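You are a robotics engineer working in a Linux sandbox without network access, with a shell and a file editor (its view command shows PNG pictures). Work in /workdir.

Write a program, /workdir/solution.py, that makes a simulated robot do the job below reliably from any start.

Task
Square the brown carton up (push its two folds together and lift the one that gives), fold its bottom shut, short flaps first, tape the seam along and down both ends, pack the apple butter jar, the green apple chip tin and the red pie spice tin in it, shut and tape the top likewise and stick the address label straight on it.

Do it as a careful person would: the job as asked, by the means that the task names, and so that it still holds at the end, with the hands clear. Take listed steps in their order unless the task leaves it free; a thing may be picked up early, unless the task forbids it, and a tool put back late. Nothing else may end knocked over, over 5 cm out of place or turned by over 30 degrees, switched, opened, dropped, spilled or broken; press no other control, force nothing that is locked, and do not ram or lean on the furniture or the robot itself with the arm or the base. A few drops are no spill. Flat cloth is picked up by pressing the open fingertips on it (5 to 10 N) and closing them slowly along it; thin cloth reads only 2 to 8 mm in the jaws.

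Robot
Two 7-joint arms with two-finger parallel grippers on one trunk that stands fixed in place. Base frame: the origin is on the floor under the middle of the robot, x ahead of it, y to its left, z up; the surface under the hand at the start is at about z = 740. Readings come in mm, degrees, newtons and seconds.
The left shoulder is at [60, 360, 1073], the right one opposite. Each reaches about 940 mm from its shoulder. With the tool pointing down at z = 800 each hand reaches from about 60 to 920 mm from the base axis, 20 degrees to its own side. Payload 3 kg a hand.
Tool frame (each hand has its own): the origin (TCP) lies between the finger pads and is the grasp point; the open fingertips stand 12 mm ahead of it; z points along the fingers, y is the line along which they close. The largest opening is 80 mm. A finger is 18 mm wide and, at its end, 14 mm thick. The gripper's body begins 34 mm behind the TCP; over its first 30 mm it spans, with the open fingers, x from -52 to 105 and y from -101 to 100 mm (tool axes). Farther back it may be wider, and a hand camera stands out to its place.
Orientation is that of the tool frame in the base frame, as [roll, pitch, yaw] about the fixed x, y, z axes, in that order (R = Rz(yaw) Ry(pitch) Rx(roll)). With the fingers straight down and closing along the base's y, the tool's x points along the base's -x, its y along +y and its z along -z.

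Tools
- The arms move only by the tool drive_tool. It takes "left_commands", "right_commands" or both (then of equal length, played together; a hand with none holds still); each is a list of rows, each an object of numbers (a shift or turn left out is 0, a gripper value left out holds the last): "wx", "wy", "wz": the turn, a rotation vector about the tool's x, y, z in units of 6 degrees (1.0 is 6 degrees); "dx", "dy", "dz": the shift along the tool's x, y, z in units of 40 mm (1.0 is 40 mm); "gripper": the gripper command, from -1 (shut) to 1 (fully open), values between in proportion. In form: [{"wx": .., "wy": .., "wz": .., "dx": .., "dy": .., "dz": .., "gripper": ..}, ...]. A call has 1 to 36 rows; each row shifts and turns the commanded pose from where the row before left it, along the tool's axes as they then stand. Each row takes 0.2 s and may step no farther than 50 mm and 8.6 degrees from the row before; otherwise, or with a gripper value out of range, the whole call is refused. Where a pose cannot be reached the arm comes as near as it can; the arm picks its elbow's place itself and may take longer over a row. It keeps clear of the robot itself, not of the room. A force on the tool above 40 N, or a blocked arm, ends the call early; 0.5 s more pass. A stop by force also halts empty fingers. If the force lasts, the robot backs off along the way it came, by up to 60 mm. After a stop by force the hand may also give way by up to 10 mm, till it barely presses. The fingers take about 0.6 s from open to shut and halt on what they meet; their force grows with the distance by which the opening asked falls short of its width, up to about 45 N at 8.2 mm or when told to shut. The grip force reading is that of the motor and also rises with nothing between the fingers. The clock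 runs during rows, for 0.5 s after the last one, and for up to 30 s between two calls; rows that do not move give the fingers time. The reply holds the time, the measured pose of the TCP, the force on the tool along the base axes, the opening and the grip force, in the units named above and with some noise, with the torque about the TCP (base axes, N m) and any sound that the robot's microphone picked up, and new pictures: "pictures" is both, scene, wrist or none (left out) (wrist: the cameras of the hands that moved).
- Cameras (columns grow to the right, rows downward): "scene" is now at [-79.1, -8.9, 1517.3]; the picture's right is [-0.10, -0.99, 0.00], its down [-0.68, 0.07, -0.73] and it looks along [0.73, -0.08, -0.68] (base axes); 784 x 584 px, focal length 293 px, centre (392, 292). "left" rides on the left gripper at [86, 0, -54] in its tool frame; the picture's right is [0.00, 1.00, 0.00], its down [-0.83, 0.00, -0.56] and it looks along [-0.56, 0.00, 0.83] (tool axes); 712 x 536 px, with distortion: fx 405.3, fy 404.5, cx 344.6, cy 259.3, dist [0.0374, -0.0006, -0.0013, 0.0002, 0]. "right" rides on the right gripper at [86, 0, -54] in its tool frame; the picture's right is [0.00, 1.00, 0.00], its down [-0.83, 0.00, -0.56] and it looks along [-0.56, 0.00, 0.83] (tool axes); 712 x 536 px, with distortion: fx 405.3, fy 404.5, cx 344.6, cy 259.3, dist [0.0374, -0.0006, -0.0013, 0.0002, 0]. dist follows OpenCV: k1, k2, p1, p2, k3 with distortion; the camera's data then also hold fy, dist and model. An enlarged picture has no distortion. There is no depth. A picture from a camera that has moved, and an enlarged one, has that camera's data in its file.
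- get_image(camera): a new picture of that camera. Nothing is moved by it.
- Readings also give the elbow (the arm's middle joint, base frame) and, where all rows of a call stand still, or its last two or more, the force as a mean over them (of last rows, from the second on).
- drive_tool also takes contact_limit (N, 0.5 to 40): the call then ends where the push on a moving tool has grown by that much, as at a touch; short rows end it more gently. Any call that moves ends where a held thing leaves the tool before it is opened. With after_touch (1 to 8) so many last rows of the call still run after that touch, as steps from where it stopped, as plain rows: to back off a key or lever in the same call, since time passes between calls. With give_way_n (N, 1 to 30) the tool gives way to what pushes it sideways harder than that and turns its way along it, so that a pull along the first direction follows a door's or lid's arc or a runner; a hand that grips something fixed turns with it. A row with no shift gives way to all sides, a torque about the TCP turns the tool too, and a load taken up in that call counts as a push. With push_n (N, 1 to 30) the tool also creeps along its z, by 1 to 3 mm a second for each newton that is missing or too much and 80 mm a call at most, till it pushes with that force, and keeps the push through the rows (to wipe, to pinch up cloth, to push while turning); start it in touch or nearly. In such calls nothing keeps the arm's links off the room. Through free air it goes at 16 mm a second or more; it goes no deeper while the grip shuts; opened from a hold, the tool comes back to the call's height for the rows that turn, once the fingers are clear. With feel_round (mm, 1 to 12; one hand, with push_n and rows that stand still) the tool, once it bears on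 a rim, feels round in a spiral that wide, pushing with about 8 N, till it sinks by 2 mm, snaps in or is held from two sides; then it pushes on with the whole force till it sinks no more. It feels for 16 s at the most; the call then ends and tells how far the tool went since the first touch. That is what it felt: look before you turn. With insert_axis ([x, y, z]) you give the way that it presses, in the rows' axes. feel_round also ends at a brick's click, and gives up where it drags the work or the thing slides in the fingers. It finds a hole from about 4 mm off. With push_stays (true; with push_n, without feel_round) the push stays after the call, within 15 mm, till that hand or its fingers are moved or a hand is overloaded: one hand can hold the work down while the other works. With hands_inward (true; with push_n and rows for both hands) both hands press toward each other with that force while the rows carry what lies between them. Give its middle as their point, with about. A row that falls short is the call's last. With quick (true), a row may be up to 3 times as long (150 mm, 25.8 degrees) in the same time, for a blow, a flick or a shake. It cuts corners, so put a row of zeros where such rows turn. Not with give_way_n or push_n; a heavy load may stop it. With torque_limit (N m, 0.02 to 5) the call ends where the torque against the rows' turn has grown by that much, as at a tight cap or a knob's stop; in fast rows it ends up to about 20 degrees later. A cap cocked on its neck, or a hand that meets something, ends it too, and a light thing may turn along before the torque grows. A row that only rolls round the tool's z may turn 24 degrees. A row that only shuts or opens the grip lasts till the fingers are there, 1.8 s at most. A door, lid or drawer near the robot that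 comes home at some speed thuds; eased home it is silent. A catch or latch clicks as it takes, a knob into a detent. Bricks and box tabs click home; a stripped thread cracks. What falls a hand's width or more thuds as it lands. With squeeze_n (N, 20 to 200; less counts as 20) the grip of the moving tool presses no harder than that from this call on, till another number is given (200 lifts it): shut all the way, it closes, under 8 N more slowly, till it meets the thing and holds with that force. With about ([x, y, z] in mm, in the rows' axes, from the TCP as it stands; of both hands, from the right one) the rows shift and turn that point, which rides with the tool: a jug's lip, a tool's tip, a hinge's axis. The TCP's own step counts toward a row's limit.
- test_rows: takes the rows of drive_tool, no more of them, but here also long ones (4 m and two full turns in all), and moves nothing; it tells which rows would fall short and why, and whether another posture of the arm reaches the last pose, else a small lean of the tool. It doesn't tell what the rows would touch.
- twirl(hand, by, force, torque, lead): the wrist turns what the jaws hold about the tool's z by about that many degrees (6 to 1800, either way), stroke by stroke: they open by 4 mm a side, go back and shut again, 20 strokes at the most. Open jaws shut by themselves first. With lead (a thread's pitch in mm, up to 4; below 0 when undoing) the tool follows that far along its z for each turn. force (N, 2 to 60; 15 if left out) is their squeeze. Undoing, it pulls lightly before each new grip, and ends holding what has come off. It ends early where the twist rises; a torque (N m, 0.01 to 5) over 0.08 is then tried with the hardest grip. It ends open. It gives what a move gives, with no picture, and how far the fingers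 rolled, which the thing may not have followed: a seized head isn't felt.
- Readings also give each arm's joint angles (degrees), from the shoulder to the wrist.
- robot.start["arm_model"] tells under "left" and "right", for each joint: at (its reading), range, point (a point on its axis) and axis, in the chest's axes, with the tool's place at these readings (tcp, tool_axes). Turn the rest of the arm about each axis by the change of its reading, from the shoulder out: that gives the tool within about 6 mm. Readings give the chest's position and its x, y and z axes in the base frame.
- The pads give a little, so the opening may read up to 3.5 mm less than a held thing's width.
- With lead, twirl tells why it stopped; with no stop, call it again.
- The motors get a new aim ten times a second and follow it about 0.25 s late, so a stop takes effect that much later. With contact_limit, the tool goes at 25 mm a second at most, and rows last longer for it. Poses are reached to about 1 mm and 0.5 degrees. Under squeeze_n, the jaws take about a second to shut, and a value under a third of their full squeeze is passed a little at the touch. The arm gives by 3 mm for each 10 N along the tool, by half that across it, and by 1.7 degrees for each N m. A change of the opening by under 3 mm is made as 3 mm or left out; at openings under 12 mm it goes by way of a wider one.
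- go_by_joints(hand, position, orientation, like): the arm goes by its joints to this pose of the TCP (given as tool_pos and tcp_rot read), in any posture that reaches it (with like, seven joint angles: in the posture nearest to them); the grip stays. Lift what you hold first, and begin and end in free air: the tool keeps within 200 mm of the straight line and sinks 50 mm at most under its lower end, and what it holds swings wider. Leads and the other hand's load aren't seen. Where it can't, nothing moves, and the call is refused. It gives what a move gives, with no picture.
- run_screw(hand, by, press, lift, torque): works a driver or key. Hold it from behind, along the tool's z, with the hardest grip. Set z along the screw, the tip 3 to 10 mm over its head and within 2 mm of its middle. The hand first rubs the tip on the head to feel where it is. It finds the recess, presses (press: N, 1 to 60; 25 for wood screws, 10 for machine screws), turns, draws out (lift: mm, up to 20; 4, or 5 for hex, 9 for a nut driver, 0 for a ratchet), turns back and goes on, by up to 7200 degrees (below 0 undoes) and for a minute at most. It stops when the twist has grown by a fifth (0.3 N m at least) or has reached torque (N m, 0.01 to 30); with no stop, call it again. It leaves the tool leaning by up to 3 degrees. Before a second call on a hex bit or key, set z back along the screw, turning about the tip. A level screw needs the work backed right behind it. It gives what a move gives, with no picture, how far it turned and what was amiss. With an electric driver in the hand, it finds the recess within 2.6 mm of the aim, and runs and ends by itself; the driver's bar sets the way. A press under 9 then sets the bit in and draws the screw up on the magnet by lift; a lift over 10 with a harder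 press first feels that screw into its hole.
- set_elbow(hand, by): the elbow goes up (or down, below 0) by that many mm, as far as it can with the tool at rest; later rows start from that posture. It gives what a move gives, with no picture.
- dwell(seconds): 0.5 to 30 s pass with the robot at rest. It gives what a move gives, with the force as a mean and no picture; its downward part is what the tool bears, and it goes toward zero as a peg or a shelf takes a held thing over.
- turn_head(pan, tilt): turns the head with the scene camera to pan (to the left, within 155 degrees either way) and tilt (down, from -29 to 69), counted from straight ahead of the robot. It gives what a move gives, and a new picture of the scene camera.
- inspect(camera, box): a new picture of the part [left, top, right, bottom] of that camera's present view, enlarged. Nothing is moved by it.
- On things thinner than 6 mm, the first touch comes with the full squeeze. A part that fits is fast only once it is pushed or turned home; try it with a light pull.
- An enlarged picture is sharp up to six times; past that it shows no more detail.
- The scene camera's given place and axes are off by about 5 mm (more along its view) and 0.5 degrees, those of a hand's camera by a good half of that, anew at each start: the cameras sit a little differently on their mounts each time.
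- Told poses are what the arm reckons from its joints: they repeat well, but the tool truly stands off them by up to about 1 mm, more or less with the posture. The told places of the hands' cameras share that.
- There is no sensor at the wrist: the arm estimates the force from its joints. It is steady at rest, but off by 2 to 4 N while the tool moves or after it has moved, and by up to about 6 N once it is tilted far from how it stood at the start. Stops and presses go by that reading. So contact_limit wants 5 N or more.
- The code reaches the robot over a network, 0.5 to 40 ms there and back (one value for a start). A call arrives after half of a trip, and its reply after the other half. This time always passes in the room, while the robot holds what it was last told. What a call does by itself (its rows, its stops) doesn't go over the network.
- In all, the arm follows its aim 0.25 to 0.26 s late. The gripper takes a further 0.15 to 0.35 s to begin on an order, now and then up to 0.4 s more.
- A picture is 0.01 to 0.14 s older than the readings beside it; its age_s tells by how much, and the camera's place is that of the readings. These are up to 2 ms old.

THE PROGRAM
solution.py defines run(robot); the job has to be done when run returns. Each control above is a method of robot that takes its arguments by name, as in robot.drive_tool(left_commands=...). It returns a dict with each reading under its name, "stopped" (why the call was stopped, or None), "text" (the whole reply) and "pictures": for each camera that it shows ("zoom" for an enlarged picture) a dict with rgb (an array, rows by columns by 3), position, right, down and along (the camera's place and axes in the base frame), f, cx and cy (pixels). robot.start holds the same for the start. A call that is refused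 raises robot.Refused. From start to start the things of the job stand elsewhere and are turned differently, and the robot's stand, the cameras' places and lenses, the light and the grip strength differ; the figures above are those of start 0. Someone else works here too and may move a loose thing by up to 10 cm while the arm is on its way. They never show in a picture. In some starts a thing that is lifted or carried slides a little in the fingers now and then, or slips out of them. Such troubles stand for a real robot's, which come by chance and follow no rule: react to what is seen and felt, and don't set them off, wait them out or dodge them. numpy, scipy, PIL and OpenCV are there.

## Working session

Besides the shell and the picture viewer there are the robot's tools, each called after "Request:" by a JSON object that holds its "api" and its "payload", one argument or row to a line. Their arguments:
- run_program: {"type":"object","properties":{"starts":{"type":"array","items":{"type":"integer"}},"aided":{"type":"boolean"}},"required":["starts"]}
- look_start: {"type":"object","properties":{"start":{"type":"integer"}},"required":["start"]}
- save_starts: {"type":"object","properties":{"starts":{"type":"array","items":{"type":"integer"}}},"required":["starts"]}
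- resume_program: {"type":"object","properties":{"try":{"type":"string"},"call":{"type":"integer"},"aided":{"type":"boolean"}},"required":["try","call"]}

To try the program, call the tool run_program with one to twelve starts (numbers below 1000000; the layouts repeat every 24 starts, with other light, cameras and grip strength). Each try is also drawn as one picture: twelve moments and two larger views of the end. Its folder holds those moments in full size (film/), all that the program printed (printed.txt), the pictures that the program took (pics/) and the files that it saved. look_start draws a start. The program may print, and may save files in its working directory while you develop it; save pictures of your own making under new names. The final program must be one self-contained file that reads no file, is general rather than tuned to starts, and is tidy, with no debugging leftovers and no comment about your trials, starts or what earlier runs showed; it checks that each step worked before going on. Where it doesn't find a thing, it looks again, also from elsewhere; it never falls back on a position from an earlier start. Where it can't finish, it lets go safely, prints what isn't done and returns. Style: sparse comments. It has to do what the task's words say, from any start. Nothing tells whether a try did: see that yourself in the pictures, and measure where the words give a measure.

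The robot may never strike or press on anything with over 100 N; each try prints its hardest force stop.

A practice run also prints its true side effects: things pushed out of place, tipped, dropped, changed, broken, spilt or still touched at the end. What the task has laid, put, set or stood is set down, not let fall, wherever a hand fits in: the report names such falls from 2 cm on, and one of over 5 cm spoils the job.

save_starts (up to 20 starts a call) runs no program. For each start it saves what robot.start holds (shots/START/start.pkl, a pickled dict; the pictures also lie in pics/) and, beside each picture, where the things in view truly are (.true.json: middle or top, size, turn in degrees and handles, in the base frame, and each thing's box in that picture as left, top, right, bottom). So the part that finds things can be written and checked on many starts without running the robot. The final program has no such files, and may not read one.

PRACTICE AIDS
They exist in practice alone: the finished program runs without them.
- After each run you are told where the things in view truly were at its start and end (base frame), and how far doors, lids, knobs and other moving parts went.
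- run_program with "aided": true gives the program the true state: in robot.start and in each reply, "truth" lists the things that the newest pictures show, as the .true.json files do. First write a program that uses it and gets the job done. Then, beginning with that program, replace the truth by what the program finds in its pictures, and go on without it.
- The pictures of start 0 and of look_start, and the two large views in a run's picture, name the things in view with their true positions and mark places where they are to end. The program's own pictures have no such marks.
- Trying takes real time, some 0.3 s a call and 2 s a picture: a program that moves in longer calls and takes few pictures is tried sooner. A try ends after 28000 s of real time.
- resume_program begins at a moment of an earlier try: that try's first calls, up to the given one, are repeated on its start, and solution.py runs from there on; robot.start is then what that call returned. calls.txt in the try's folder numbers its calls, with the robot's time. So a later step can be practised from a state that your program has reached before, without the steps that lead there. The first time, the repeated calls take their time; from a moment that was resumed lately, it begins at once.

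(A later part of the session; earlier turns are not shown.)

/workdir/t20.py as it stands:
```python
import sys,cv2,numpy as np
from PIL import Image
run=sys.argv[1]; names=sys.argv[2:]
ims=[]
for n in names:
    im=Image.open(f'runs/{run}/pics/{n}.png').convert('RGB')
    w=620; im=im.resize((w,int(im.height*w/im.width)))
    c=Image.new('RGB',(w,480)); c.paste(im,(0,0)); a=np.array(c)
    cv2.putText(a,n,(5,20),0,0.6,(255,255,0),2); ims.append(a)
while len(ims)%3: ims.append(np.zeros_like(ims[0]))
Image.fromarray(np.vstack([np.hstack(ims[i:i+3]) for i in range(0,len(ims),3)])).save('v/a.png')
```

```bash
cd /workdir && cat src/c_eyes.py && cat lib.py
```

```text
# ---------------------------------------------------------------- pictures

class Lens:
    """What is learnt about a camera: the table's colour in it and the error of its told place."""

    def __init__(self, mm, degrees):
        self.grey = V(150, 150, 150)
        self.error = np.zeros(6)
        self.doubt = V(mm, mm, mm, degrees, degrees, degrees)


class View:
    def __init__(self, picture, lens):
        self.lens, self.f, self.centre = lens, picture['f'], V(picture['cx'], picture['cy'])
        rgb = np.ascontiguousarray(picture['rgb'], np.uint8)
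        if picture.get('dist') is not None:
            def matrix(fy):
                return np.array([[self.f, 0, picture['cx']], [0, fy, picture['cy']], [0, 0, 1]], float)
            rgb = cv2.undistort(rgb, matrix(picture['fy']), V(*picture['dist']), None, matrix(self.f))
        self.rgb = cv2.GaussianBlur(rgb.astype(np.float32), (0, 0), 0.7)
        self.size = V(rgb.shape[1], rgb.shape[0])
        axes = np.column_stack([picture['right'], picture['down'], picture['along']])
        self.told = pose(picture['position'], Rotation.from_matrix(axes).as_matrix())

    def frame(self):
        error = self.lens.error
        return self.told @ pose(error[:3], Rotation.from_rotvec(error[3:], degrees=True).as_matrix())

    def project(self, points):
        p = carry(inverse(self.frame()), points)
        return self.centre + self.f * p[..., :2] / np.maximum(p[..., 2:], 1)

    def shows(self, uv, border=0):
        return ((uv >= border) & (uv <= self.size - 1 - border)).all(-1)

    def pixels_per_mm(self, point):
        return self.f / np.linalg.norm(point - self.told[:3, 3])

    def tone(self, colour):
        """How much each pixel is of that colour, from 0 to 1."""
        r, g, b = np.moveaxis(self.rgb / self.lens.grey.astype(np.float32), -1, 0)
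        total = r + g + b + 0.4

        def ramp(value, low, high):
            return np.clip((value - low) / (high - low), 0, 1)

        warm = (r - b) / total
        if colour == 'warm':
            return ramp(warm, 0.06, 0.14)
        if colour == 'vivid':
            return ramp(warm, 0.2, 0.33)
        if colour == 'card':
            return ramp(warm, 0.04, 0.15) * ramp((g - b) / total, 0.01, 0.05)
        # A lid's sheen adds white, which lowers its colour's share of the total but hardly its amount.
        if colour == 'gold':
            yellow = np.minimum(r, g) - b
            return np.maximum(ramp(yellow / total, 0.13, 0.21), ramp(yellow, 0.32, 0.44)) * ramp(g / (r + 0.01), 0.66, 0.74)
        if colour == 'green':
            return ramp((g - np.maximum(r, b)) / np.minimum(total, 2), 0.03, 0.15)
        if colour == 'red':
            return np.maximum(ramp((r - 1.6 * np.maximum(g, b)) / total, 0.03, 0.2), ramp(r - g - abs(g - b), 0.25, 0.5))
        if colour == 'white':
            return ramp(np.minimum(r, np.minimum(g, b)), 0.3, 1.8)
        if colour == 'paper':
            return ramp(warm, 0.02, 0.04) * ramp(warm, 0.13, 0.11) * ramp(g, 0.85, 1.0)
        if colour == 'dark':
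            return ramp(g, 0.6, 0.5) * ramp(warm, 0.015, -0.015)
        return ramp(abs(warm), 0.06, 0.04) * ramp(g, 0.72, 0.8)

    def learn_grey(self, points):
        """Takes the commonest colour at these points for the table's."""
        uv = self.project(points)
        colours = sample(self.rgb, uv[self.shows(uv, 4)][None])[0] + 1
        casts = colours / colours.sum(1, keepdims=True)
        plain = np.linalg.norm(casts - 1 / 3, axis=1) < 0.07
        near = np.linalg.norm(casts - np.median(casts[plain], axis=0), axis=1) < 0.015
        self.lens.grey = np.median(colours[near], axis=0)


def sample(image, uv):
    uv = uv.astype(np.float32)
    return cv2.remap(image, uv[..., 0], uv[..., 1], cv2.INTER_LINEAR, borderValue=0)


class Plan:
    """A level grid of points, for seeing a picture from straight above."""

    def __init__(self, xs, ys, z, cell=2):
        self.xs, self.ys, self.cell = np.arange(*xs, cell), np.arange(*ys, cell), cell
        self.points = block(self.xs, self.ys, (z,)).reshape(len(self.xs), len(self.ys), 3)

    def tone(self, view, colour):
        return sample(view.tone(colour), view.project(self.points))

    def blobs(self, mask, least, opening=6, closing=0):
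        """The points of each patch of at least that area, largest first."""
        mask = mask.astype(np.uint8)
        for operation, mm in ((cv2.MORPH_CLOSE, closing), (cv2.MORPH_OPEN, opening)):
            mask = cv2.morphologyEx(mask, operation, np.ones((int(mm / self.cell) | 1,) * 2, np.uint8))
        _, labels, stats, _ = cv2.connectedComponentsWithStats(mask, connectivity=4)
        areas = stats[1:, cv2.CC_STAT_AREA] * self.cell ** 2
        return [self.points[labels == i + 1][:, :2] for i in np.argsort(-areas) if areas[i] >= least]


def rectangle(points):
    """Middle, azimuth of the long side, length and width of the least rectangle round the points."""
    middle, (a, b), azimuth = cv2.minAreaRect(points.astype(np.float32))
    return V(*middle), azimuth + (90 if b > a else 0), max(a, b), min(a, b)


def silhouette(view, solids):
    cover = np.zeros(view.rgb.shape[:2], np.uint8)
    for solid in solids:
        hull = cv2.convexHull(np.clip(view.project(solid), -2e3, 4e3).astype(np.float32))
        cv2.fillConvexPoly(cover, np.round(hull * 16).astype(np.int32), 1, shift=4)
    return cover


class Outline:
    """Points on the outline of convex solids, each matched to the picture's nearest falling edge."""

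    def __init__(self, view, tone, solids, reach):
        self.view, corners = view, np.vstack(solids)
        self.scale = view.pixels_per_mm(corners.mean(0))
        uv = view.project(corners)
        spacing = max(3, np.ptp(uv, axis=0).sum() / 150)
        rows, first = [], 0
        for solid in solids:
            hull = first + cv2.convexHull(uv[first:first + len(solid)].astype(np.float32), returnPoints=False)[:, 0]
            for i, j in zip(hull, np.roll(hull, -1)):
                n = min(200, int(np.linalg.norm(uv[j] - uv[i]) / spacing + 0.7))
                rows += [(i, j, (k + 0.5) / n) for k in range(n)]
            first += len(solid)
        rows = np.array(rows).reshape(-1, 3)
        self.i, self.j, self.t = rows[:, 0].astype(int), rows[:, 1].astype(int), rows[:, 2:]
        self.normal = unit(uv[self.j] - uv[self.i])[:, ::-1] * V(1, -1)
        here = self.points(corners)
        beyond = here[:, None] + V(2, 2 + 4 * self.scale)[:, None] * self.normal[:, None]
        keep = view.shows(here, 8) & ~sample(silhouette(view, solids), beyond).any(1)
        self.count = max(keep.sum(), 1)
        offsets = np.arange(-reach * self.scale - 2, reach * self.scale + 2.1, 0.5)
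        profile = sample(tone, here[:, None] + offsets[:, None] * self.normal[:, None])
        fall, offsets = np.maximum(profile[:, :-6] - profile[:, 6:], 0), offsets[3:-3]
        peak = (fall * (1 - 0.4 * abs(offsets) / offsets[-1])).argmax(1)
        strength = fall[np.arange(len(fall)), peak]
        weight = np.maximum(fall - strength[:, None] / 2, 0) * (abs(offsets - offsets[peak, None]) < 3.1) + 1e-9
        self.edge = here + ((weight @ offsets) / weight.sum(1))[:, None] * self.normal
        self.keep = keep & (strength > 0.25 * np.ptp(np.percentile(profile, (5, 95))) + 0.04) & view.shows(self.edge, 6)

    def points(self, corners):
        return self.view.project(corners[self.i] * (1 - self.t) + corners[self.j] * self.t)

    def misfit(self, corners):
        return ((self.points(corners) - self.edge) * self.normal).sum(1)[self.keep] / self.scale


def fit(shape, start, views, colour, reaches=(14, 6, 3, 2), lenses=(), doubt=30, slack=1.2):
    """Fits the parameters of shape, and the errors of the given lenses, to its outline in the views.

    Returns the parameters and the share of the outline that matches within slack mm, in the worst view.
    """
    n, tones = len(start), [view.tone(colour) for view in views]
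    prior = np.concatenate([start, np.zeros(6 * len(lenses))])
    doubts = np.concatenate([np.broadcast_to(doubt, n)] + [lens.doubt for lens in lenses])
    p = np.concatenate([start] + [lens.error for lens in lenses])

    def corners(q):
        for k, lens in enumerate(lenses):
            lens.error = q[n + 6 * k:n + 6 * k + 6]
        return np.vstack(shape(q[:n]))

    def misfit(q):
        points = corners(q)
        return np.concatenate([outline.misfit(points) for outline in outlines])

    for reach in reaches:
        outlines = [Outline(view, tone, shape(p[:n]), reach) for view, tone in zip(views, tones)]
        r = misfit(p)
        J = np.column_stack([(misfit(p + 0.05 * axis) - r) / 0.05 for axis in np.eye(len(p))])
        step = np.zeros(len(p))
        for width in np.geomspace(reach, reach / 4, 5):
            weighted = J.T * (0.4 / (1 + ((r + J @ step) / width) ** 2))
            step = np.linalg.solve(weighted @ J + np.diag(doubts ** -2.0), -weighted @ r - (p - prior) / doubts ** 2)
        p = p + step
        points = corners(p)
    return p[:n], min((abs(o.misfit(points)) < slack + 0.7 / o.scale).sum() / o.count for o in outlines)


def best_fit(shape, starts, view, colour, least, **options):
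    fits = [fit(shape, start, [view], colour, **options) for start in starts]
    place, share = max(fits, key=lambda f: f[1], default=(None, 0))
    return place if share >= least else None


def share_of(view, colour, points):
    return float(sample(view.tone(colour), view.project(points)[None]).mean())


# ---------------------------------------------------------------- finding things

Table = namedtuple('Table', 'front left leaflet')


def find_table(view):
    view.learn_grey(Plan((560, 800), (-560, 480), TABLE, 8).points.reshape(-1, 3))
    plan = Plan((200, 1150), (-700, 900), TABLE, 4)
    bare = plan.tone(view, 'table') > 0.5
    under = (bare[:, abs(plan.ys) < 400].mean(1) < 0.06) & (plan.xs < 640)
    front = plan.xs[under].max(initial=plan.xs[0]) + 8
    strip = bare[(plan.xs > max(front + 10, 400)) & (plan.xs < 740)].mean(0) > 0.3
    off = np.convolve(strip, np.ones(20), 'full')[19:] == 0
    left = plan.ys[np.argmax(off & (plan.ys > 350))] - 4
    behind = (plan.points[..., 0] > front + 250) & (plan.points[..., 0] < front + 620) & (abs(plan.points[..., 1]) < 450)
    sheets = plan.blobs((plan.tone(view, 'paper') > 0.5) & behind, 8000, 20, 12)
    leaflet = cv2.convexHull(sheets[0].astype(np.float32))[:, 0] if sheets else None
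    return Table(front, left, leaflet)


def table_plan(table, z):
    return Plan((table.front - 70, table.front + 600), (table.left - 1320, table.left + 10), z)


def find_flat_carton(view, table):
    """The slots between the upper layer's flaps lie nearer to the left fold, which tells the ends apart."""
    def slots(place):
        across = [*range(-110, -60, 3), *range(60, 110, 3)]
        points = carry(standing(place, TABLE + 12), block(range(-44, -15), across, (0,))).reshape(29, -1, 3)
        shades = sample(view.rgb[..., 0], view.project(points)).mean(1)
        return 1 - shades.min() / (np.median(shades) + 1)

    plan = table_plan(table, TABLE + 9)
    card = (plan.tone(view, 'card') > 0.5) & (plan.points[..., 0] > table.front - 15)
    for blob in plan.blobs(card, 45000, 30, 10)[:2]:
        middle, azimuth, _, _ = rectangle(blob)
        starts = [V(*middle, wrap(azimuth + turn)) for turn in (0, 90, 180, 270)]
        fits = [fit(flat_carton, start, [view], 'card', (25, 14, 6, 3, 2)) for start in starts]
        place, share = max(fits, key=lambda f: min(f[1], 0.5) + slots(f[0]))
        if share > 0.4 and slots(place) > 0.07:
            return place
    return None


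def find_good(view, table, good, gun):
    """Its place (x, y) if it stands, or (x, y, azimuth) if it has fallen over."""
    def patches(z, least, opening):
        plan = table_plan(table, TABLE + z)
        middles = [blob.mean(0) for blob in plan.blobs(plan.tone(view, good.colour) > 0.5, least, opening)]
        return [p for p in middles if apart(p, gun) > 170][:5]

    def band(T, z, colour):
        facing = azimuth_of(carry(inverse(T), view.told[:3, 3]))
        return share_of(view, colour, carry(T, [good.radius * heading(facing + a) + z * Z for a in range(-40, 41, 10)]))

    def banded(place):
        T, depth = fallen_frame(good, place), good.lid_height - 4.5
        lid_first = band(T, good.height - depth, good.colour) > band(T, depth, good.colour) + 0.3
        return lid_first and band(T, 8, good.body_colour) > band(T, 24, good.body_colour) + 0.2

    upright = best_fit(partial(lid, good), patches(good.height - 8, 900, 14), view, good.colour, 0.6, slack=1.8)
    if upright is not None and band(pose(level(upright)), 8, good.body_colour) > 0.3:
        return upright
    starts = [V(*p + 20 * heading(a)[:2], a) for p in patches(good.radius + 10, 200, 6)[:3] for a in range(0, 360, 30)]
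    fits = [fit(partial(fallen_good, good), start, [view], good.body_colour, (20, 12, 6, 3, 2)) for start in starts]
    place, share = max((f for f in fits if banded(f[0])), key=lambda f: f[1], default=(None, 0))
    return place if share > (0.5 if upright is None else 0.7) else upright


def find_gun(view, table):
    plan = table_plan(table, TABLE + 50)
    blobs = plan.blobs(plan.tone(view, 'red') > 0.5, 1500, 8)[:6]
    starts = []
    for hub in blobs:
        for handle in blobs:
            way = hub.mean(0) - handle.mean(0)
            if 100 < np.linalg.norm(way) < 165 and rectangle(handle)[2] > 100:
                azimuth = azimuth_of(way) + wrap(rectangle(handle)[1] - azimuth_of(way), 180)
                starts.append(V(*(hub.mean(0) - (rot(Z, azimuth) @ HUB)[:2]), azimuth))
    return best_fit(gun_red_parts, starts, view, 'red', 0.6)


def find_label(view, table):
    """The label's middle and the azimuth from its free end to the end that lies on the feeder."""
    def on_feeder(place):
        return view.tone('dark')[silhouette(view, feeder(place)) > silhouette(view, label_sheet(place))].mean()

    plan = table_plan(table, LABEL_Z)
    dark, white = plan.tone(view, 'dark') > 0.5, plan.tone(view, 'white')
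    for blob in plan.blobs(dark & (plan.points[..., 0] > table.front + 5), 3000, 8, 6)[:4]:
        hull = cv2.convexHull(blob.astype(np.float32))
        if cv2.contourArea(hull) > 35000:
            continue
        near = np.linalg.norm(plan.points[..., :2] - hull[:, 0].mean(0), axis=-1) < 130
        for sheet in plan.blobs(near & (white > 0.85 * np.percentile(white[near], 95)), 4000, 10, 14)[:1]:
            middle, azimuth, _, _ = rectangle(sheet)
            place = best_fit(label_sheet, [V(*middle, azimuth)], view, 'white', 0.6, reaches=(5, 3, 2))
            if place is not None:
                return max((V(*place[:2], wrap(place[2] + turn)) for turn in (0, 180)), key=on_feeder)
    return None
import glob, json, os, sys, time, pickle
for f in sorted(glob.glob('/workdir/src/[a-y]_*.py')): exec(compile(open(f).read(), f, 'exec'))
import tools
np.set_printoptions(precision=1, suppress=True, linewidth=200)
def draw(view, solids, img=None, col=(0,255,255)):
    img = np.clip(view.rgb,0,255).astype(np.uint8) if img is None else img
    for s in solids:
        h = cv2.convexHull(view.project(s).astype(np.float32))
        cv2.polylines(img, [np.round(h*16).astype(np.int32)], True, col, 1, cv2.LINE_AA, 4)
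    return img
def show(view, colour, solids, reach=4, k=2, tone=False):
    t=view.tone(colour); o=Outline(view,t,solids,reach); uv=o.points(np.vstack(solids))
    img=(np.dstack([t]*3)*200 if tone else np.clip(view.rgb,0,255)).astype(np.uint8)
    img=cv2.resize(img,None,fx=k,fy=k,interpolation=cv2.INTER_LINEAR)
    for a,b,keep in zip(uv,o.edge,o.keep):
        if keep:
            cv2.circle(img,tuple(((a+.5)*k).astype(int)),1,(0,255,255),-1); cv2.circle(img,tuple(((b+.5)*k).astype(int)),1,(255,0,0),-1)
    lo=np.maximum(uv.min(0)-25,0).astype(int)*k; hi=(uv.max(0)+25).astype(int)*k
    return img[lo[1]:hi[1],lo[0]:hi[0]]
def sheet(ims,cols,w,name='v/a.png'):
    ims=[cv2.resize(a,(w,int(a.shape[0]*w/a.shape[1])),interpolation=cv2.INTER_AREA) for a in ims]
    rows=[]
    for i in range(0,len(ims),cols):
        r=ims[i:i+cols]; h=max(a.shape[0] for a in r); row=np.zeros((h,w*cols,3),np.uint8)
        for j,a in enumerate(r): row[:a.shape[0],j*w:(j+1)*w]=a
        rows.append(row)
    tools.save('/workdir/'+name,np.vstack(rows))
def true_things(i):
    T={}
    for f in glob.glob(f'/workdir/shots/{i%24}/pics/*.true.json'):
        for t in json.load(open(f))['things']: T[t['name']]=t
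    return T
def true_flat(i):
    T=true_things(i)
    if 'brown carton' in T: c=T['brown carton']; return V(*(V(*c['centre'])+70*heading(c['yaw']))[:2],c['yaw'])
    c=T['brown carton inside']; y=c['yaw']; p=V(*c.get('centre',c.get('top')))+45*heading(y+90)+70*heading(y); return V(p[0],p[1],y)
def pics(d,kind): return [tools.load(f) for f in sorted(glob.glob(f'/workdir/{d}/pics/*_{kind}.png')) if not os.path.basename(f).startswith('000')]
def state(run, stage='look'): return json.load(open(glob.glob(f'/workdir/runs/{run}/state_{stage}.json')[0]))
def view_of(run, name):
    cam = name.split('_')[1]; cam = 'scene' if cam == 'zoom' else cam
    L = Lens(6, .6); g, e = state(run)['lenses'][cam]; L.grey, L.error = V(*g), V(*e)
    return View(tools.load(f'/workdir/runs/{run}/pics/{name}.png'), L)
import re
def shots(run):
    """[(log line index, picture name)] for every picture the program took, and the log lines"""
    L = open(f'/workdir/runs/{run}/log.txt').read().split('\n')
    idx = [i for i, l in enumerate(L) if re.match(r'\d+ \[[\d.]+\] (get_i|inspe|turn_)', l)]
    names = sorted((os.path.basename(f)[:-4] for f in glob.glob(f'/workdir/runs/{run}/pics/*.png') if not os.path.basename(f).startswith('000')), key=lambda s: int(s.split('_')[0]))
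    assert len(idx) == len(names), (len(idx), len(names))
    return list(zip(idx, names)), L
def nums(s): return V(*map(float, re.findall(r'-?\d+\.?\d*', s)))
class FakeJob(Job):
    def __init__(self, box, bottom_up): self.box, self.bottom_up = V(*box), bottom_up
```

```bash
cd /workdir && python3 t20.py 103_start192 563_zoom 565_right 567_right && cp v/a.png v/b.png && ls runs/103_start199/pics/*.png | sed 's/.*\///' | tr '\n' ' ' && python3 t20.py 103_start199 239_zoom 241_left 246_zoom 248_left 267_zoom 269_left 315_zoom 318_right 320_right
```

```text
000_left.png 000_right.png 000_scene.png 002_scene.png 003_zoom.png 005_left.png 008_left.png 012_right.png 014_right.png 017_zoom.png 018_zoom.png 019_zoom.png 020_zoom.png 021_zoom.png 022_zoom.png 023_zoom.png 024_zoom.png 028_left.png 040_zoom.png 041_zoom.png 042_zoom.png 046_left.png 056_zoom.png 057_zoom.png 058_zoom.png 062_left.png 073_zoom.png 074_zoom.png 075_zoom.png 076_zoom.png 085_zoom.png 094_zoom.png 120_zoom.png 121_zoom.png 133_zoom.png 134_zoom.png 137_left.png 146_zoom.png 148_left.png 158_zoom.png 160_left.png 172_zoom.png 174_left.png 182_zoom.png 184_left.png 186_zoom.png 188_left.png 191_zoom.png 193_right.png 234_zoom.png 236_left.png 241_left.png 246_zoom.png 248_left.png 250_zoom.png 252_right.png 267_zoom.png 269_left.png 272_zoom.png 273_zoom.png 275_right.png 277_right.png 279_right.png 281_zoom.png 282_zoom.png 284_right.png 286_right.png 288_zoom.png 289_zoom.png 291_right.png 294_right.png 296_right.png 298_zoom.png 299_zoom.png 301_right.png 303_right.png 305_zoom.png 306_zoom.png 308_right.png 310_right.png 312_right.png 314_zoom.png 315_zoom.png 318_right.png 320_right.png Traceback (most recent call last):
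  File "/workdir/t20.py", line 6, in <module>
    im=Image.open(f'runs/{run}/pics/{n}.png').convert('RGB')
       ~~~~~~~~~~^^^^^^^^^^^^^^^^^^^^^^^^^^^^
    fp = builtins.open(filename, "rb")
FileNotFoundError: [Errno 2] No such file or directory: 'runs/103_start199/pics/239_zoom.png'
```

View /workdir/v/b.png

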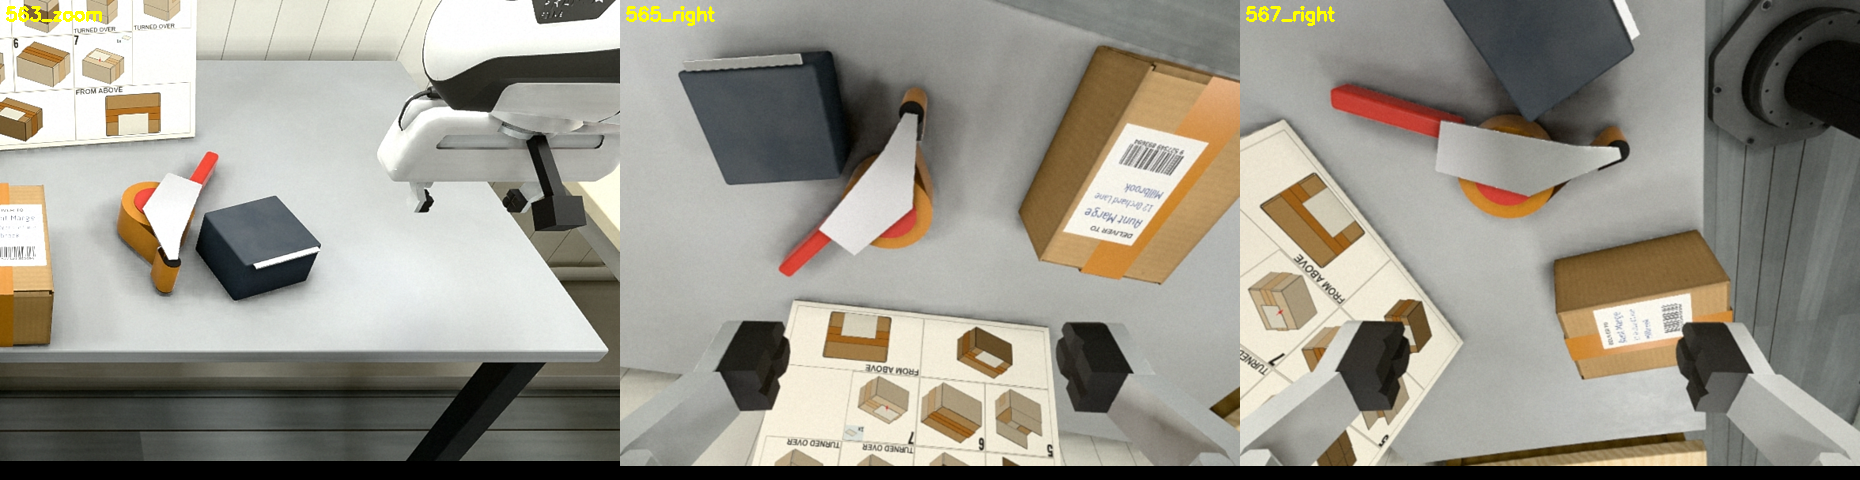

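View /workdir/v/a.png

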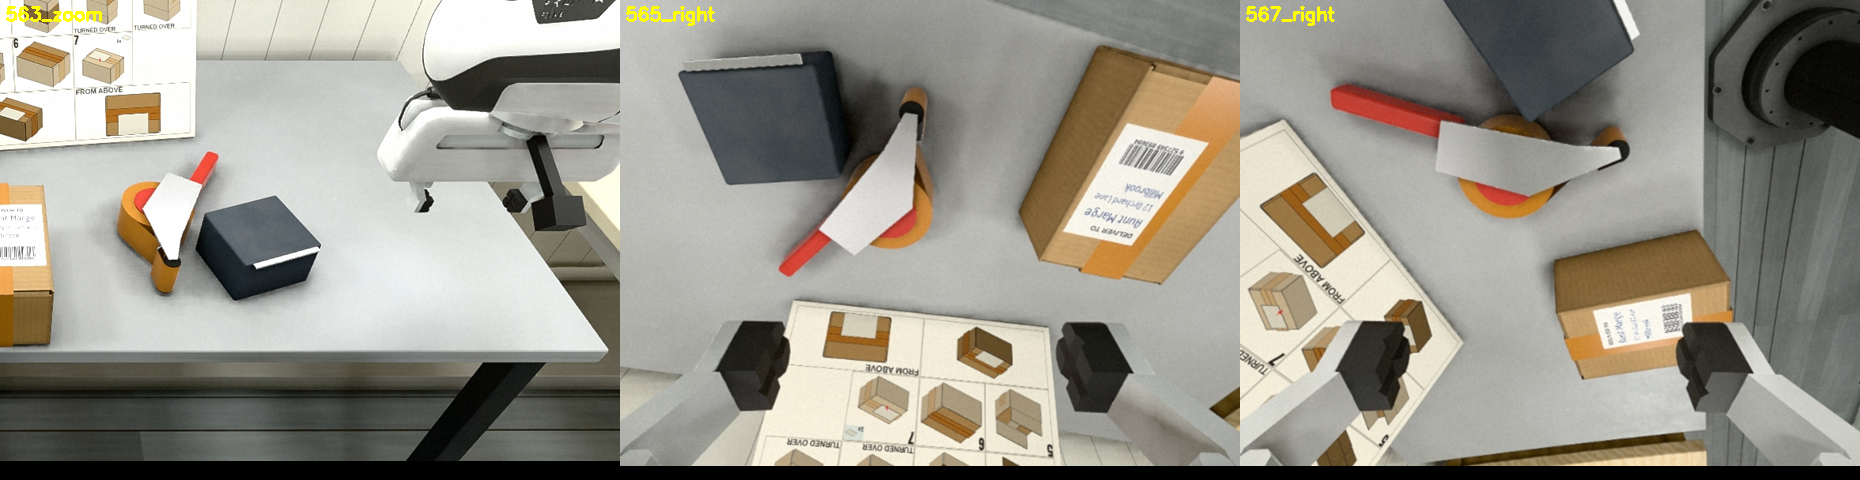

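```bash
cd /workdir && python3 t20.py 103_start199 234_zoom 236_left 241_left 246_zoom 267_zoom 269_left 315_zoom 318_right 320_right; sed -n 160,225p runs/103_start199/calls.txt | tr '\n' ';'
```

```text
160 350.9 s get_image;161 352.1 s drive_tool;162 354.9 s drive_tool;163 356.3 s drive_tool;164 358.8 s drive_tool;165 363.0 s drive_tool;166 364.9 s drive_tool;167 366.6 s drive_tool;168 372.8 s drive_tool;169 375.3 s drive_tool;170 377.3 s drive_tool;171 379.2 s drive_tool;172 380.4 s drive_tool;173 384.1 s drive_tool;174 385.6 s drive_tool;175 387.2 s drive_tool;176 388.3 s drive_tool;177 391.1 s drive_tool;178 392.4 s drive_tool;179 397.1 s drive_tool;180 399.1 s drive_tool;181 406.0 s drive_tool;182 412.1 s drive_tool;183 413.6 s drive_tool;184 416.1 s drive_tool;185 418.6 s drive_tool;186 419.9 s drive_tool;187 421.1 s drive_tool;188 422.0 s drive_tool;189 423.7 s drive_tool;190 428.2 s drive_tool;191 430.5 s drive_tool;192 438.2 s drive_tool;193 444.0 s drive_tool;194 445.5 s drive_tool;195 447.1 s drive_tool;196 450.2 s drive_tool;197 450.2 s inspect;198 453.6 s drive_tool;199 453.6 s get_image;200 456.6 s drive_tool;201 459.2 s drive_tool;202 462.3 s drive_tool;203 462.4 s get_image;204 465.1 s drive_tool;205 466.9 s drive_tool;206 469.6 s drive_tool;207 471.2 s go_by_joints;208 471.3 s inspect;209 474.6 s drive_tool;210 474.6 s get_image;211 477.6 s drive_tool;212 477.7 s inspect;213 480.6 s drive_tool;214 480.6 s get_image;215 481.8 s drive_tool;216 484.6 s drive_tool;217 486.5 s drive_tool;218 489.0 s drive_tool;219 493.1 s drive_tool;220 495.1 s drive_tool;221 496.8 s drive_tool;222 498.6 s drive_tool;223 502.7 s drive_tool;224 504.5 s drive_tool;225 505.4 s drive_tool;
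```

View /workdir/v/a.png

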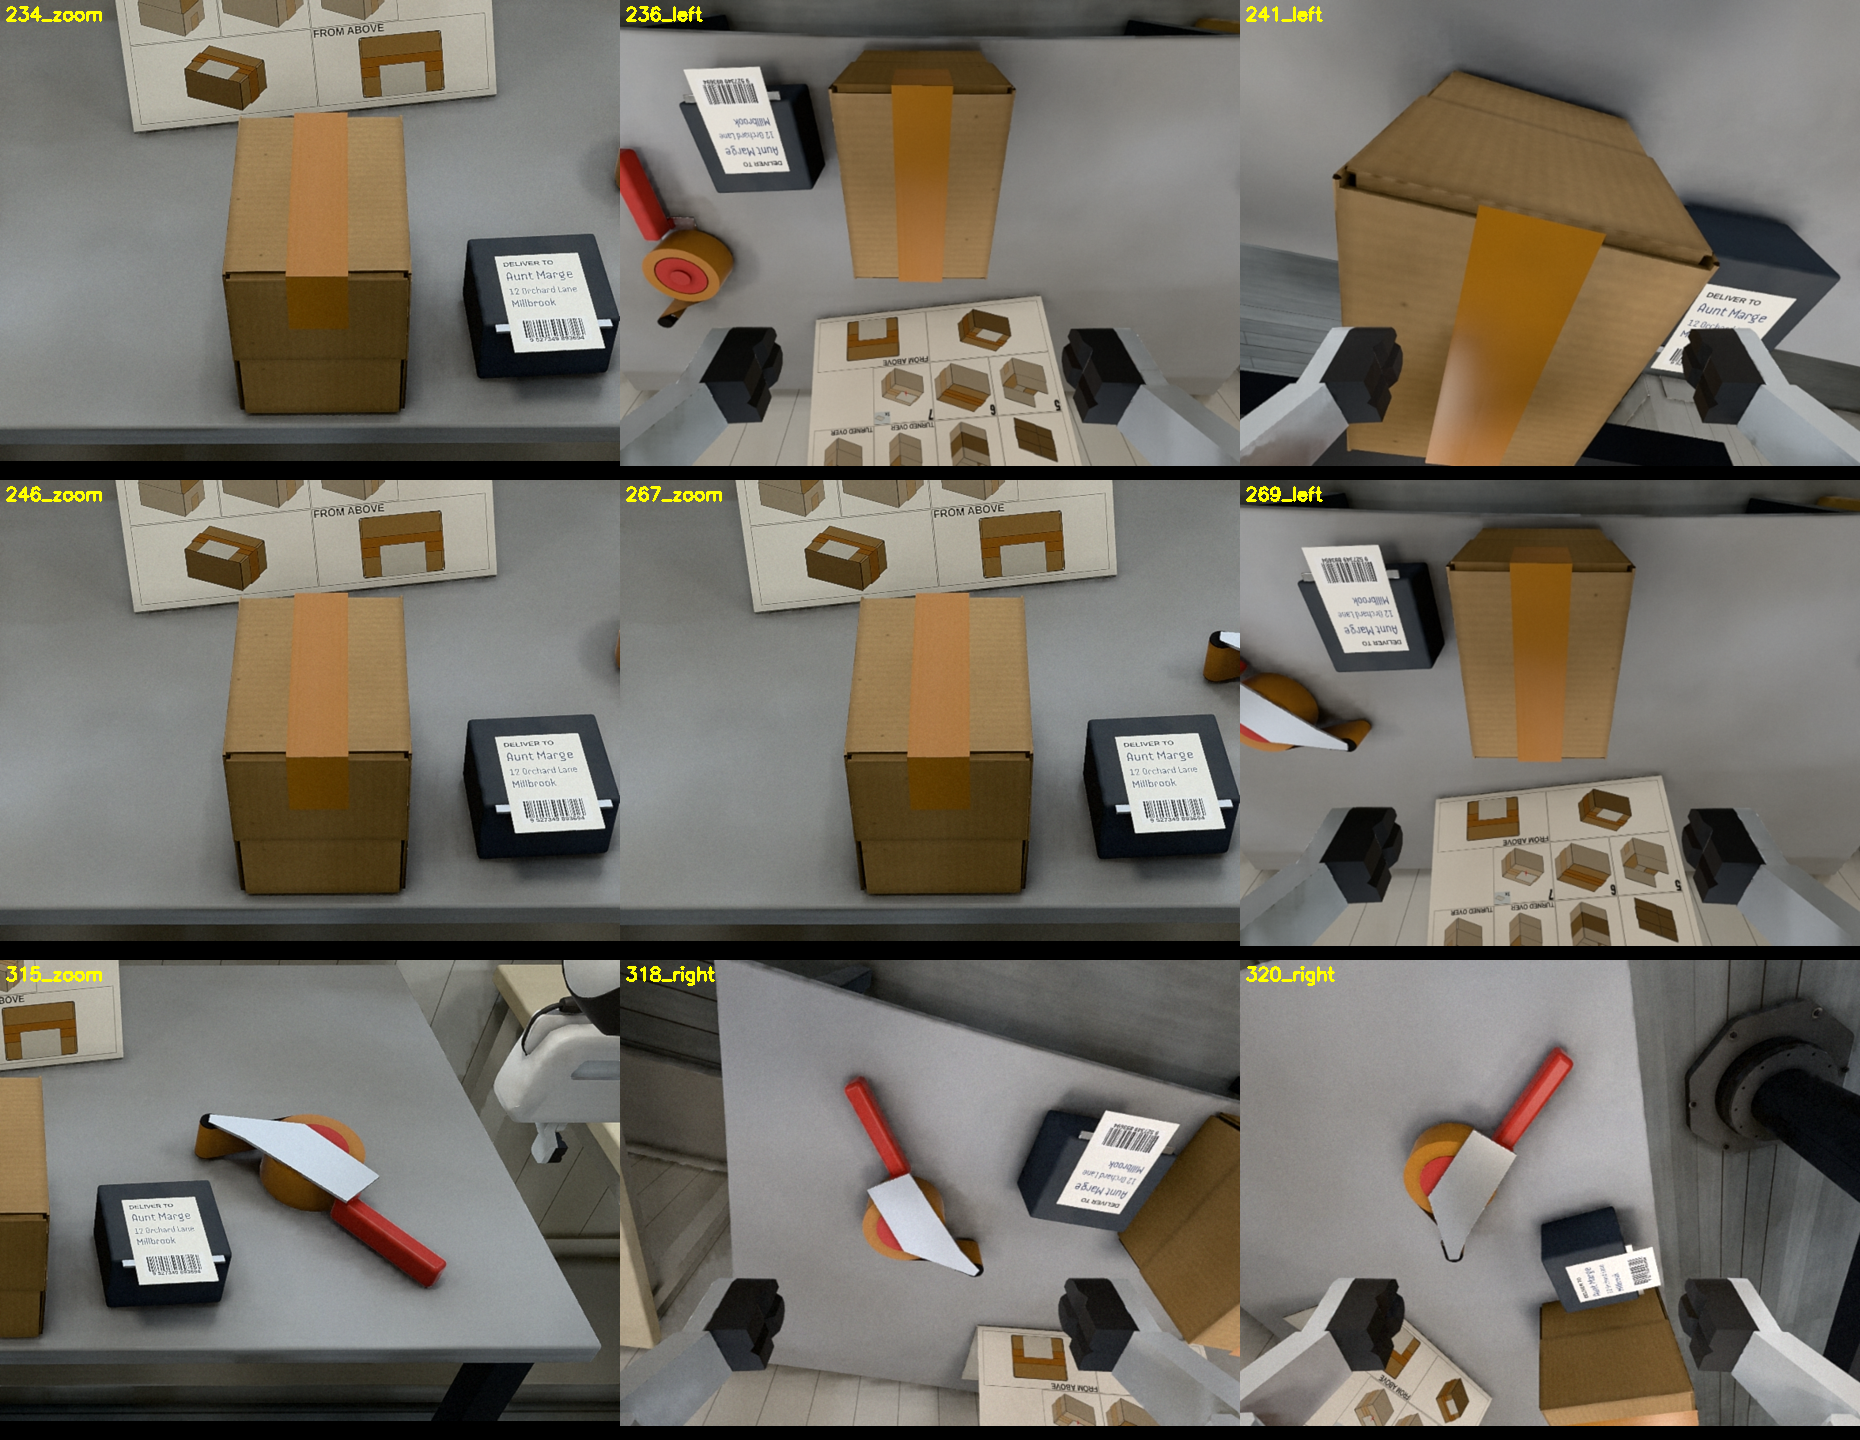

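```bash
cd /workdir && cat mkstate.py x.sh go.sh lg.sh && cat dev/log.py && cat tools.py | head -40
```

```text
from t14 import *
def mkstate(run, call, stage, box, gun, label, goods={}, bottom_up=False, flaps=SHUT, name=None):
    L,vs,table,place=survey(run)
    fit(flat_carton, place, vs[1:], 'card', (28, 14, 6, 3, 2, 2), list(L.values()))
    table=find_table(vs[0]); label=V(*label)
    feeder_side = feeder(label)[0][:, 1].max()
    free_to = table.front + 380 if table.leaflet is None else table.leaflet[:, 0].min()
    x = max(table.front + 90, min(610, free_to - 225)); flat = V(x, max(40, feeder_side + 305), -90)
    y, azimuth = (np.interp(x, (525, 610, 645), values) for values in ((80, 10, -15), (10, 1, -3)))
    work = V(x, max(y, feeder_side + 130), azimuth)
    d=dict(lenses={k:(l.grey.tolist(),l.error.tolist()) for k,l in L.items()}, table=[float(table.front),float(table.left),None if table.leaflet is None else table.leaflet.tolist()],
      goods=goods, site=[work.tolist(),flat.tolist(),float(max(flat[1]+335,place[1]+250))], call=call, stage=stage, bottom_up=bottom_up, flaps=list(map(float,flaps)), packed={}, box=list(box), gun=list(gun), gun_home=list(gun), label=label.tolist())
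    f=f'runs/{run}/state_{name or stage}.json'; json.dump(d,open(f,'w')); print(f)
#!/bin/sh
# x.sh dev/file.py state.json : runs exp(job) from that state
cd /workdir; { echo "STATE = _json.loads('''$(cat $2)''')"; echo "BASE = STATE['call']"
cat <<'F'
def run(robot):
    job = Job(Spy(robot)); restore(job, STATE)
    try: exp(job)
    except Exception as t: print('FAILED', repr(t)); log(_tb.format_exc())
F
} > dev/_tail.py; ./mk.sh dev/log.py $1 dev/_tail.py; grep -o '"call": [0-9]*' $2
#!/bin/sh
# go.sh [last stage|-] [state json] : dev build
cd /workdir
{ if [ -n "$2" ]; then echo "STATE = _json.loads('''$(cat $2)''')"; else echo "STATE = None"; fi
  echo "BASE = STATE['call'] if STATE else 0"
  echo "def run(robot): run_stages(robot, STATE, '$1')"; } > dev/_tail.py
./mk.sh dev/log.py dev/_tail.py
[ -n "$2" ] && grep -o '"call": [0-9]*' $2; true
#!/bin/sh
# lg.sh RUN FROM TO [width] : compact log between two patterns (Q=1 keeps joints)
sed -n "/$2/,/$3/p" /workdir/runs/$1*/log.txt | grep -v "^  File\|^    [a-z~^]\|>home:\|>swing:" | sed 's/drive [a-z_]*:[0-9]*>//; s/_logged_box:[0-9]*>//; s/ T[-0-9.]*,[-0-9.,]*//g; s/\[[0-9.]*\] //; s/; the commanded pose.*//' | { if [ -z "$Q" ]; then sed 's/ q[-0-9,]*//g'; else cat; fi; } | cut -c1-${4:-170}


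# ---- dev logging
import json as _json, traceback as _tb
np.set_printoptions(precision=1, suppress=True, linewidth=200)
SEEN = {}
LOG = open('log.txt', 'w')
def log(*a): print(*a, file=LOG, flush=True)
def both(*a): print(*a); log(*a)
class Spy:
    def __init__(self, robot): self.r, self.n, self.start, self.t, self.Refused = robot, 0, robot.start, 0, robot.Refused
    def __getattr__(self, name):
        def f(**kw):
            r = getattr(self.r, name)(**kw); self.n += 1; self.t = r.get('time_s', self.t)
            T = {t['name']: t for t in r.get('truth', [])}
            who = [f'{x.name}:{x.lineno}' for x in _tb.extract_stack()[:-1] if x.name not in ('call', 'move', 'go', 'grip', 'look', 'zoom', 'zoom_at', 'attempt', 'run', '<module>', '_run_code', '_run_module_as_main', 'run_path', '_run_module_code')][-2:]
            s = f'{self.n + BASE} [{self.t:.1f}] {name[:5]} ' + '>'.join(who)
            if name in ('inspect', 'get_image'):
                SEEN.clear(); SEEN.update(T)
                c = T.get('brown carton')
                s += ' ' + ' '.join(f"{n[13:].replace(' flap','').replace('bottom','B').replace('top','T')}={v['now']}" for n, v in sorted(T.items()) if 'now' in v and abs(v['now']) > .9 and 'back wall' not in n) + (f" {c['centre']} {c['yaw']} {c['tilt']}" if c else '')
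            elif name != 'test_rows':
                for h in HANDS:
                    if h + '_commands' in kw or kw.get('hand') == h or name == 'dwell':
                        s += f" |{h[0]} p" + ','.join(f'{v:.1f}' for v in r[h+'_tool_pos']) + ' F' + ','.join(f'{v:.1f}' for v in r[h+'_force']) + (' T' + ','.join(f'{v:.2f}' for v in r[h+'_torque']) if 'tape' in s or 'bear' in s or 'exp' in s else '') + f" o{r[h+'_opening']:.1f} g{r[h+'_grasp_force']:.0f} q" + ','.join(f'{v:.0f}' for v in r[h+'_joint angles'])
                if r['stopped']: s += f" STOP {r['stopped']}"
                s += ' ' + ' '.join(l[:170] for l in r['text'].split('\n') if not l.startswith(('time_s','left_','right_','left joints','right joints','chest','head','stops so far','stopped in','hardest')))
            log(s)
            return r
        return f
def dump(job, name, n):
    d = dict(lenses={k: (l.grey.tolist(), l.error.tolist()) for k, l in job.eyes.lenses.items()},
             table=[float(job.eyes.table.front), float(job.eyes.table.left), None if job.eyes.table.leaflet is None else job.eyes.table.leaflet.tolist()],
             goods={g.name: list(map(float, p)) for g, p in job.goods.items()}, site=[job.site.work.tolist(), job.site.flat.tolist(), float(job.site.shelf)],
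             call=n, stage=name, bottom_up=job.bottom_up, flaps=list(map(float, job.flaps)), packed={g.name: float(a) for g, a in job.packed.items()}, **{k: getattr(job, k).tolist() for k in ('box', 'gun', 'gun_home', 'label') if getattr(job, k) is not None})
    _json.dump(d, open(f'state_{name}.json', 'w'))
def restore(job, d):
    for k, (g, e) in d['lenses'].items(): job.eyes.lenses[k].grey, job.eyes.lenses[k].error = V(*g), V(*e)
    t = d['table']; job.eyes.table = Table(t[0], t[1], None if t[2] is None else np.array(t[2]))
    job.goods = {g: V(*d['goods'][g.name]) for g in GOODS if g.name in d['goods']}
    job.site = Site(V(*d['site'][0]), V(*d['site'][1]), d['site'][2])
    for k in ('box', 'gun', 'gun_home', 'label'): setattr(job, k, V(*d[k]) if k in d else None)
    job.bottom_up = d.get('bottom_up', True); job.flaps = V(*d.get('flaps', OPEN)); job.packed = {g: d['packed'][g.name] for g in GOODS if g.name in d.get('packed', {})}
    job.eyes.wide = job.eyes.look('scene')
_locate_box = Job.locate_box
def _logged_box(self, name, *a, **k):
    r = _locate_box(self, name, *a, **k); log('      box', name, self.box, r[0]); return r
Job.locate_box = _logged_box
_print = print
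def print(*a, **k):
    _print(*a, **k)
    if 'file' not in k: log('!!', *a)
def both(*a): print(*a)
def _wrap(name, show=lambda a, r: r):
    f = globals()[name]
    def g(*a, **k):
        r = f(*a, **k); log('      ' + name, show(a, r)); return r
    globals()[name] = g
_wrap('choose_pinch'); _wrap('look_for'); _wrap('plan_raising', lambda a, r: r and np.array(r)); _wrap('plan_aside', lambda a, r: np.array(r[1:])); _wrap('locate_standing', lambda a, r: a[0].flaps); _wrap('taped'); _wrap('label_on_top'); _wrap('goods_inside', lambda a, r: {g.colour: round(float(v), 1) for g, v in r.items()})
NAMES = 'look room square stand fold1 tape1 upright spread jar green red erect fold2 tape2 label press gunback'.split()
def run_stages(robot, state=None, last=None):
    spy = Spy(robot); job = Job(spy); stages = list(zip(NAMES, STEPS))
    if state:
        restore(job, state); stages = stages[NAMES.index(state['stage']) + 1:]
    for name, (_, f, tries) in stages:
        try: job.attempt(f, tries)
        except Exception as t:
            print(f'FAILED {name} at call {spy.n + BASE}: {t!r}'); log(_tb.format_exc()); return job
        dump(job, name, spy.n + BASE); log(f'== {name} done, call {spy.n + BASE}, t={spy.t:.0f} box {job.box}')
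        if name == last: break
    print(f'done to {name}, call {spy.n + BASE}')
    return job
_put = put_gun_down
def put_gun_down(job):
    job.eyes.look('right'); _put(job)
_hold = hold_flaps
def hold_flaps(job):
    job.eyes.look('right'); return _hold(job)
_fit = fit
def fit(*a, **k):
    r = _fit(*a, **k)
    if len(a[1]) == 7: log('      fit7', r[0], '%.2f' % r[1])
    return r
def best_fit(shape, starts, view, colour, least, **options):
    fits = [fit(shape, start, [view], colour, **options) for start in starts]
    place, share = max(fits, key=lambda f: f[1], default=(None, 0))
    st = [x.name for x in _tb.extract_stack()[:-1] if x.name not in ('g', '_logged_box', '<lambda>')]
    log(f'      margin {st[-2]}>{st[-1]} {colour} {share:.2f} {least}')
    return place if share >= least else None
_taped = taped
def taped(job, view, stations, least):
    def colours(across):
        points = np.array([[job.on_box(along, b, z) for b in across] for along, z in stations])
        return np.log(np.median(sample(view.rgb, view.project(points)), axis=1) + 10)
    sides = (colours(range(-55, -36, 2)) + colours(range(37, 56, 2))) / 2
    log(f'      margin taped{len(stations)} x {np.percentile(np.linalg.norm(colours(range(-12, 13, 2)) - sides, axis=1), 10):.2f} {least}')
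    return _taped(job, view, stations, least)
_share_of = share_of
def share_of(view, colour, points):
    r = _share_of(view, colour, points)
    if colour == 'white': log(f'      margin white_on_feeder x {r:.2f} 0.25')
    return r
_wrap('sight_fallen_gun'); _wrap('plan_fetching', lambda a, r: (r[0][-1][:3, 3], r[0][-1][:3, 2] * 10, r[1][0][2, 3], r[2][-1][:3, 3]))
import json, numpy as np, cv2, glob, os
def load(path):
    j=json.load(open(path[:-4]+'.json'))
    for k in ('position','right','down','along','dist'):
        if k in j: j[k]=np.array(j[k],float)
    j['rgb']=cv2.imread(path)[...,::-1].copy()
    return j
def project(p,P):
    d=np.asarray(P,float)-p['position']; z=d@p['along']; x=d@p['right']/z; y=d@p['down']/z
    if 'dist' in p:
        k1,k2,p1,p2,k3=p['dist']; r2=x*x+y*y; s=1+k1*r2+k2*r2*r2+k3*r2**3
        x,y=x*s+2*p1*x*y+p2*(r2+2*x*x), y*s+p1*(r2+2*y*y)+2*p2*x*y
    return np.stack([p['cx']+p['f']*x,p['cy']+p.get('fy',p['f'])*y],-1)
def ray(p,uv):
    uv=np.asarray(uv,float)
    x=(uv[...,0]-p['cx'])/p['f']; y=(uv[...,1]-p['cy'])/p.get('fy',p['f'])
    if 'dist' in p:
        k1,k2,p1,p2,k3=p['dist']; x0,y0=x,y
        for _ in range(6):
            r2=x*x+y*y; s=1+k1*r2+k2*r2*r2+k3*r2**3
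            x,y=(x0-2*p1*x*y-p2*(r2+2*x*x))/s,(y0-p1*(r2+2*y*y)-2*p2*x*y)/s
    return x[...,None]*p['right']+y[...,None]*p['down']+p['along']
def onz(p,uv,z):
    d=ray(p,uv); return p['position']+d*((z-p['position'][2])/d[...,2])[...,None]
def tri(obs):
    A=np.zeros((3,3)); b=np.zeros(3)
    for p,uv in obs:
        d=ray(p,uv); d/=np.linalg.norm(d); M=np.eye(3)-np.outer(d,d); A+=M; b+=M@p['position']
    P=np.linalg.solve(A,b)
    return P,[np.linalg.norm(project(p,P)-uv) for p,uv in obs]
def ortho(p,O,u,v,ur,vr,s,grid=10):
    U,Vv=np.meshgrid(np.arange(ur[0],ur[1],1/s),np.arange(vr[1],vr[0],-1/s))
    P=np.asarray(O,float)+U[...,None]*np.asarray(u)+Vv[...,None]*np.asarray(v)
    m=project(p,P).astype(np.float32)
    im=cv2.remap(p['rgb'],m[...,0],m[...,1],cv2.INTER_CUBIC).copy()
    if grid:
        o=im.copy()
        for a in range(int(np.ceil(ur[0]/grid))*grid,ur[1],grid):
            x=int((a-ur[0])*s); cv2.line(o,(x,0),(x,im.shape[0]),(0,255,255),1)
            if a%(2*grid)==0: cv2.putText(im,str(a),(x+1,10),0,.35,(255,255,0)); cv2.putText(o,str(a),(x+1,10),0,.35,(255,255,0))
```

```bash
cd /workdir && for s in 120 122 123 124 125 127 128 129 130 131 133 135; do echo "== $s: $(grep -h 'drop \|sighted' runs/102_start$s/printed.txt | cut -c1-110 | tr '\n' '|')"; ls runs/102_start$s/pics/*.png | sed 's/.*\///;s/.png//' | tail -7 | tr '\n' ' '; echo; done; cat dev/ed.py; ls dev
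```

```text
== 120:   sighted [ 747.8 -177.6  172.    21.8   -2. ] box [605.1  16.9   4. ]|drop 2.0 LOST the tape gun has fallen where the hand cannot get at it|
171_right 173_right 175_zoom 176_zoom 177_zoom 180_right 182_right 
== 122: drop 1.7 LOST the carton is not seen standing|
154_zoom 155_zoom 157_left 160_zoom 161_zoom 162_zoom 165_left 
== 123: drop 0.6 LOST it is not clear how the tape gun lies|
173_right 175_right 177_right 181_zoom 182_zoom 184_right 186_right 
== 124: drop 2.9 LOST the carton is not seen standing|
173_zoom 174_zoom 176_right 178_right 180_zoom 181_zoom 184_left 
== 125: drop 0.6 recovered [-58.8 -37.2   7.4]|drop 2.9 LOST a pose was out of reach|
288_right 290_zoom 291_zoom 292_zoom 294_right 296_right 300_right 
== 127: drop 2.3 LOST the carton is not seen standing|
159_zoom 161_right 163_right 165_right 168_zoom 169_zoom 171_left 
== 128: drop 2.6 LOST the carton is not seen standing|
160_zoom 162_right 165_right 167_right 169_zoom 170_zoom 172_left 
== 129: drop 0.6 recovered [ 4.6 77.7 -3.7]|drop 2.9 LOST the carton is not seen standing|
192_zoom 194_right 196_right 199_right 201_zoom 202_zoom 204_left 
== 130: drop 1.4 recovered [-83.2  76.7 -20.9]|drop 2.6 LOST the carton is not seen standing|
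212_zoom 213_zoom 215_right 217_right 219_zoom 220_zoom 222_left 
== 131: drop 1.4 LOST the carton is not seen standing|
158_zoom 160_right 162_right 165_right 167_zoom 168_zoom 170_left 
== 133: drop 2.3 LOST the carton is not seen standing|
165_zoom 167_right 169_right 171_right 173_zoom 174_zoom 177_left 
== 135: drop 0.6 recovered [-88.7  48.    2.5]|drop 2.9 LOST the carton is not seen standing|
229_zoom 231_right 233_right 235_right 237_zoom 238_zoom 241_left 
def edit(f, *pairs):
    s=open(f).read()
    for a,b in pairs:
        assert s.count(a)==1, (f,a,s.count(a))
        s=s.replace(a,b)
    open(f,'w').write(s)
def between(f,a,b,new):
    s=open(f).read(); i=s.index(a); j=s.index(b,i) if b else len(s)
    open(f,'w').write(s[:i]+new+s[j:])

def ed(name, a, b): edit(f'/workdir/src/{name}.py', (a, b))
def btw(name, a, b, new): between(f'/workdir/src/{name}.py', a, b, new)
_e.py
_tail.py
base.py
dbg.py
e1.py
e2.py
e3.py
e4.py
e60.py
e61.py
ed.py
log.py
mk.sh
r.py
r_full.py
s1.json
s1.py
s2.py
s3.py
s4.py
s_186.json
s_gun0.json
s_sq25.json
sol_055.py
stages.py
survey.py
x1.py
x2.py
x20.py
x21.py
x22.py
x3.py
x30.py
x31.py
x32.py
x4.py
x40.py
x5.py
x6.py
x7.py
x8.py
x9.py
```

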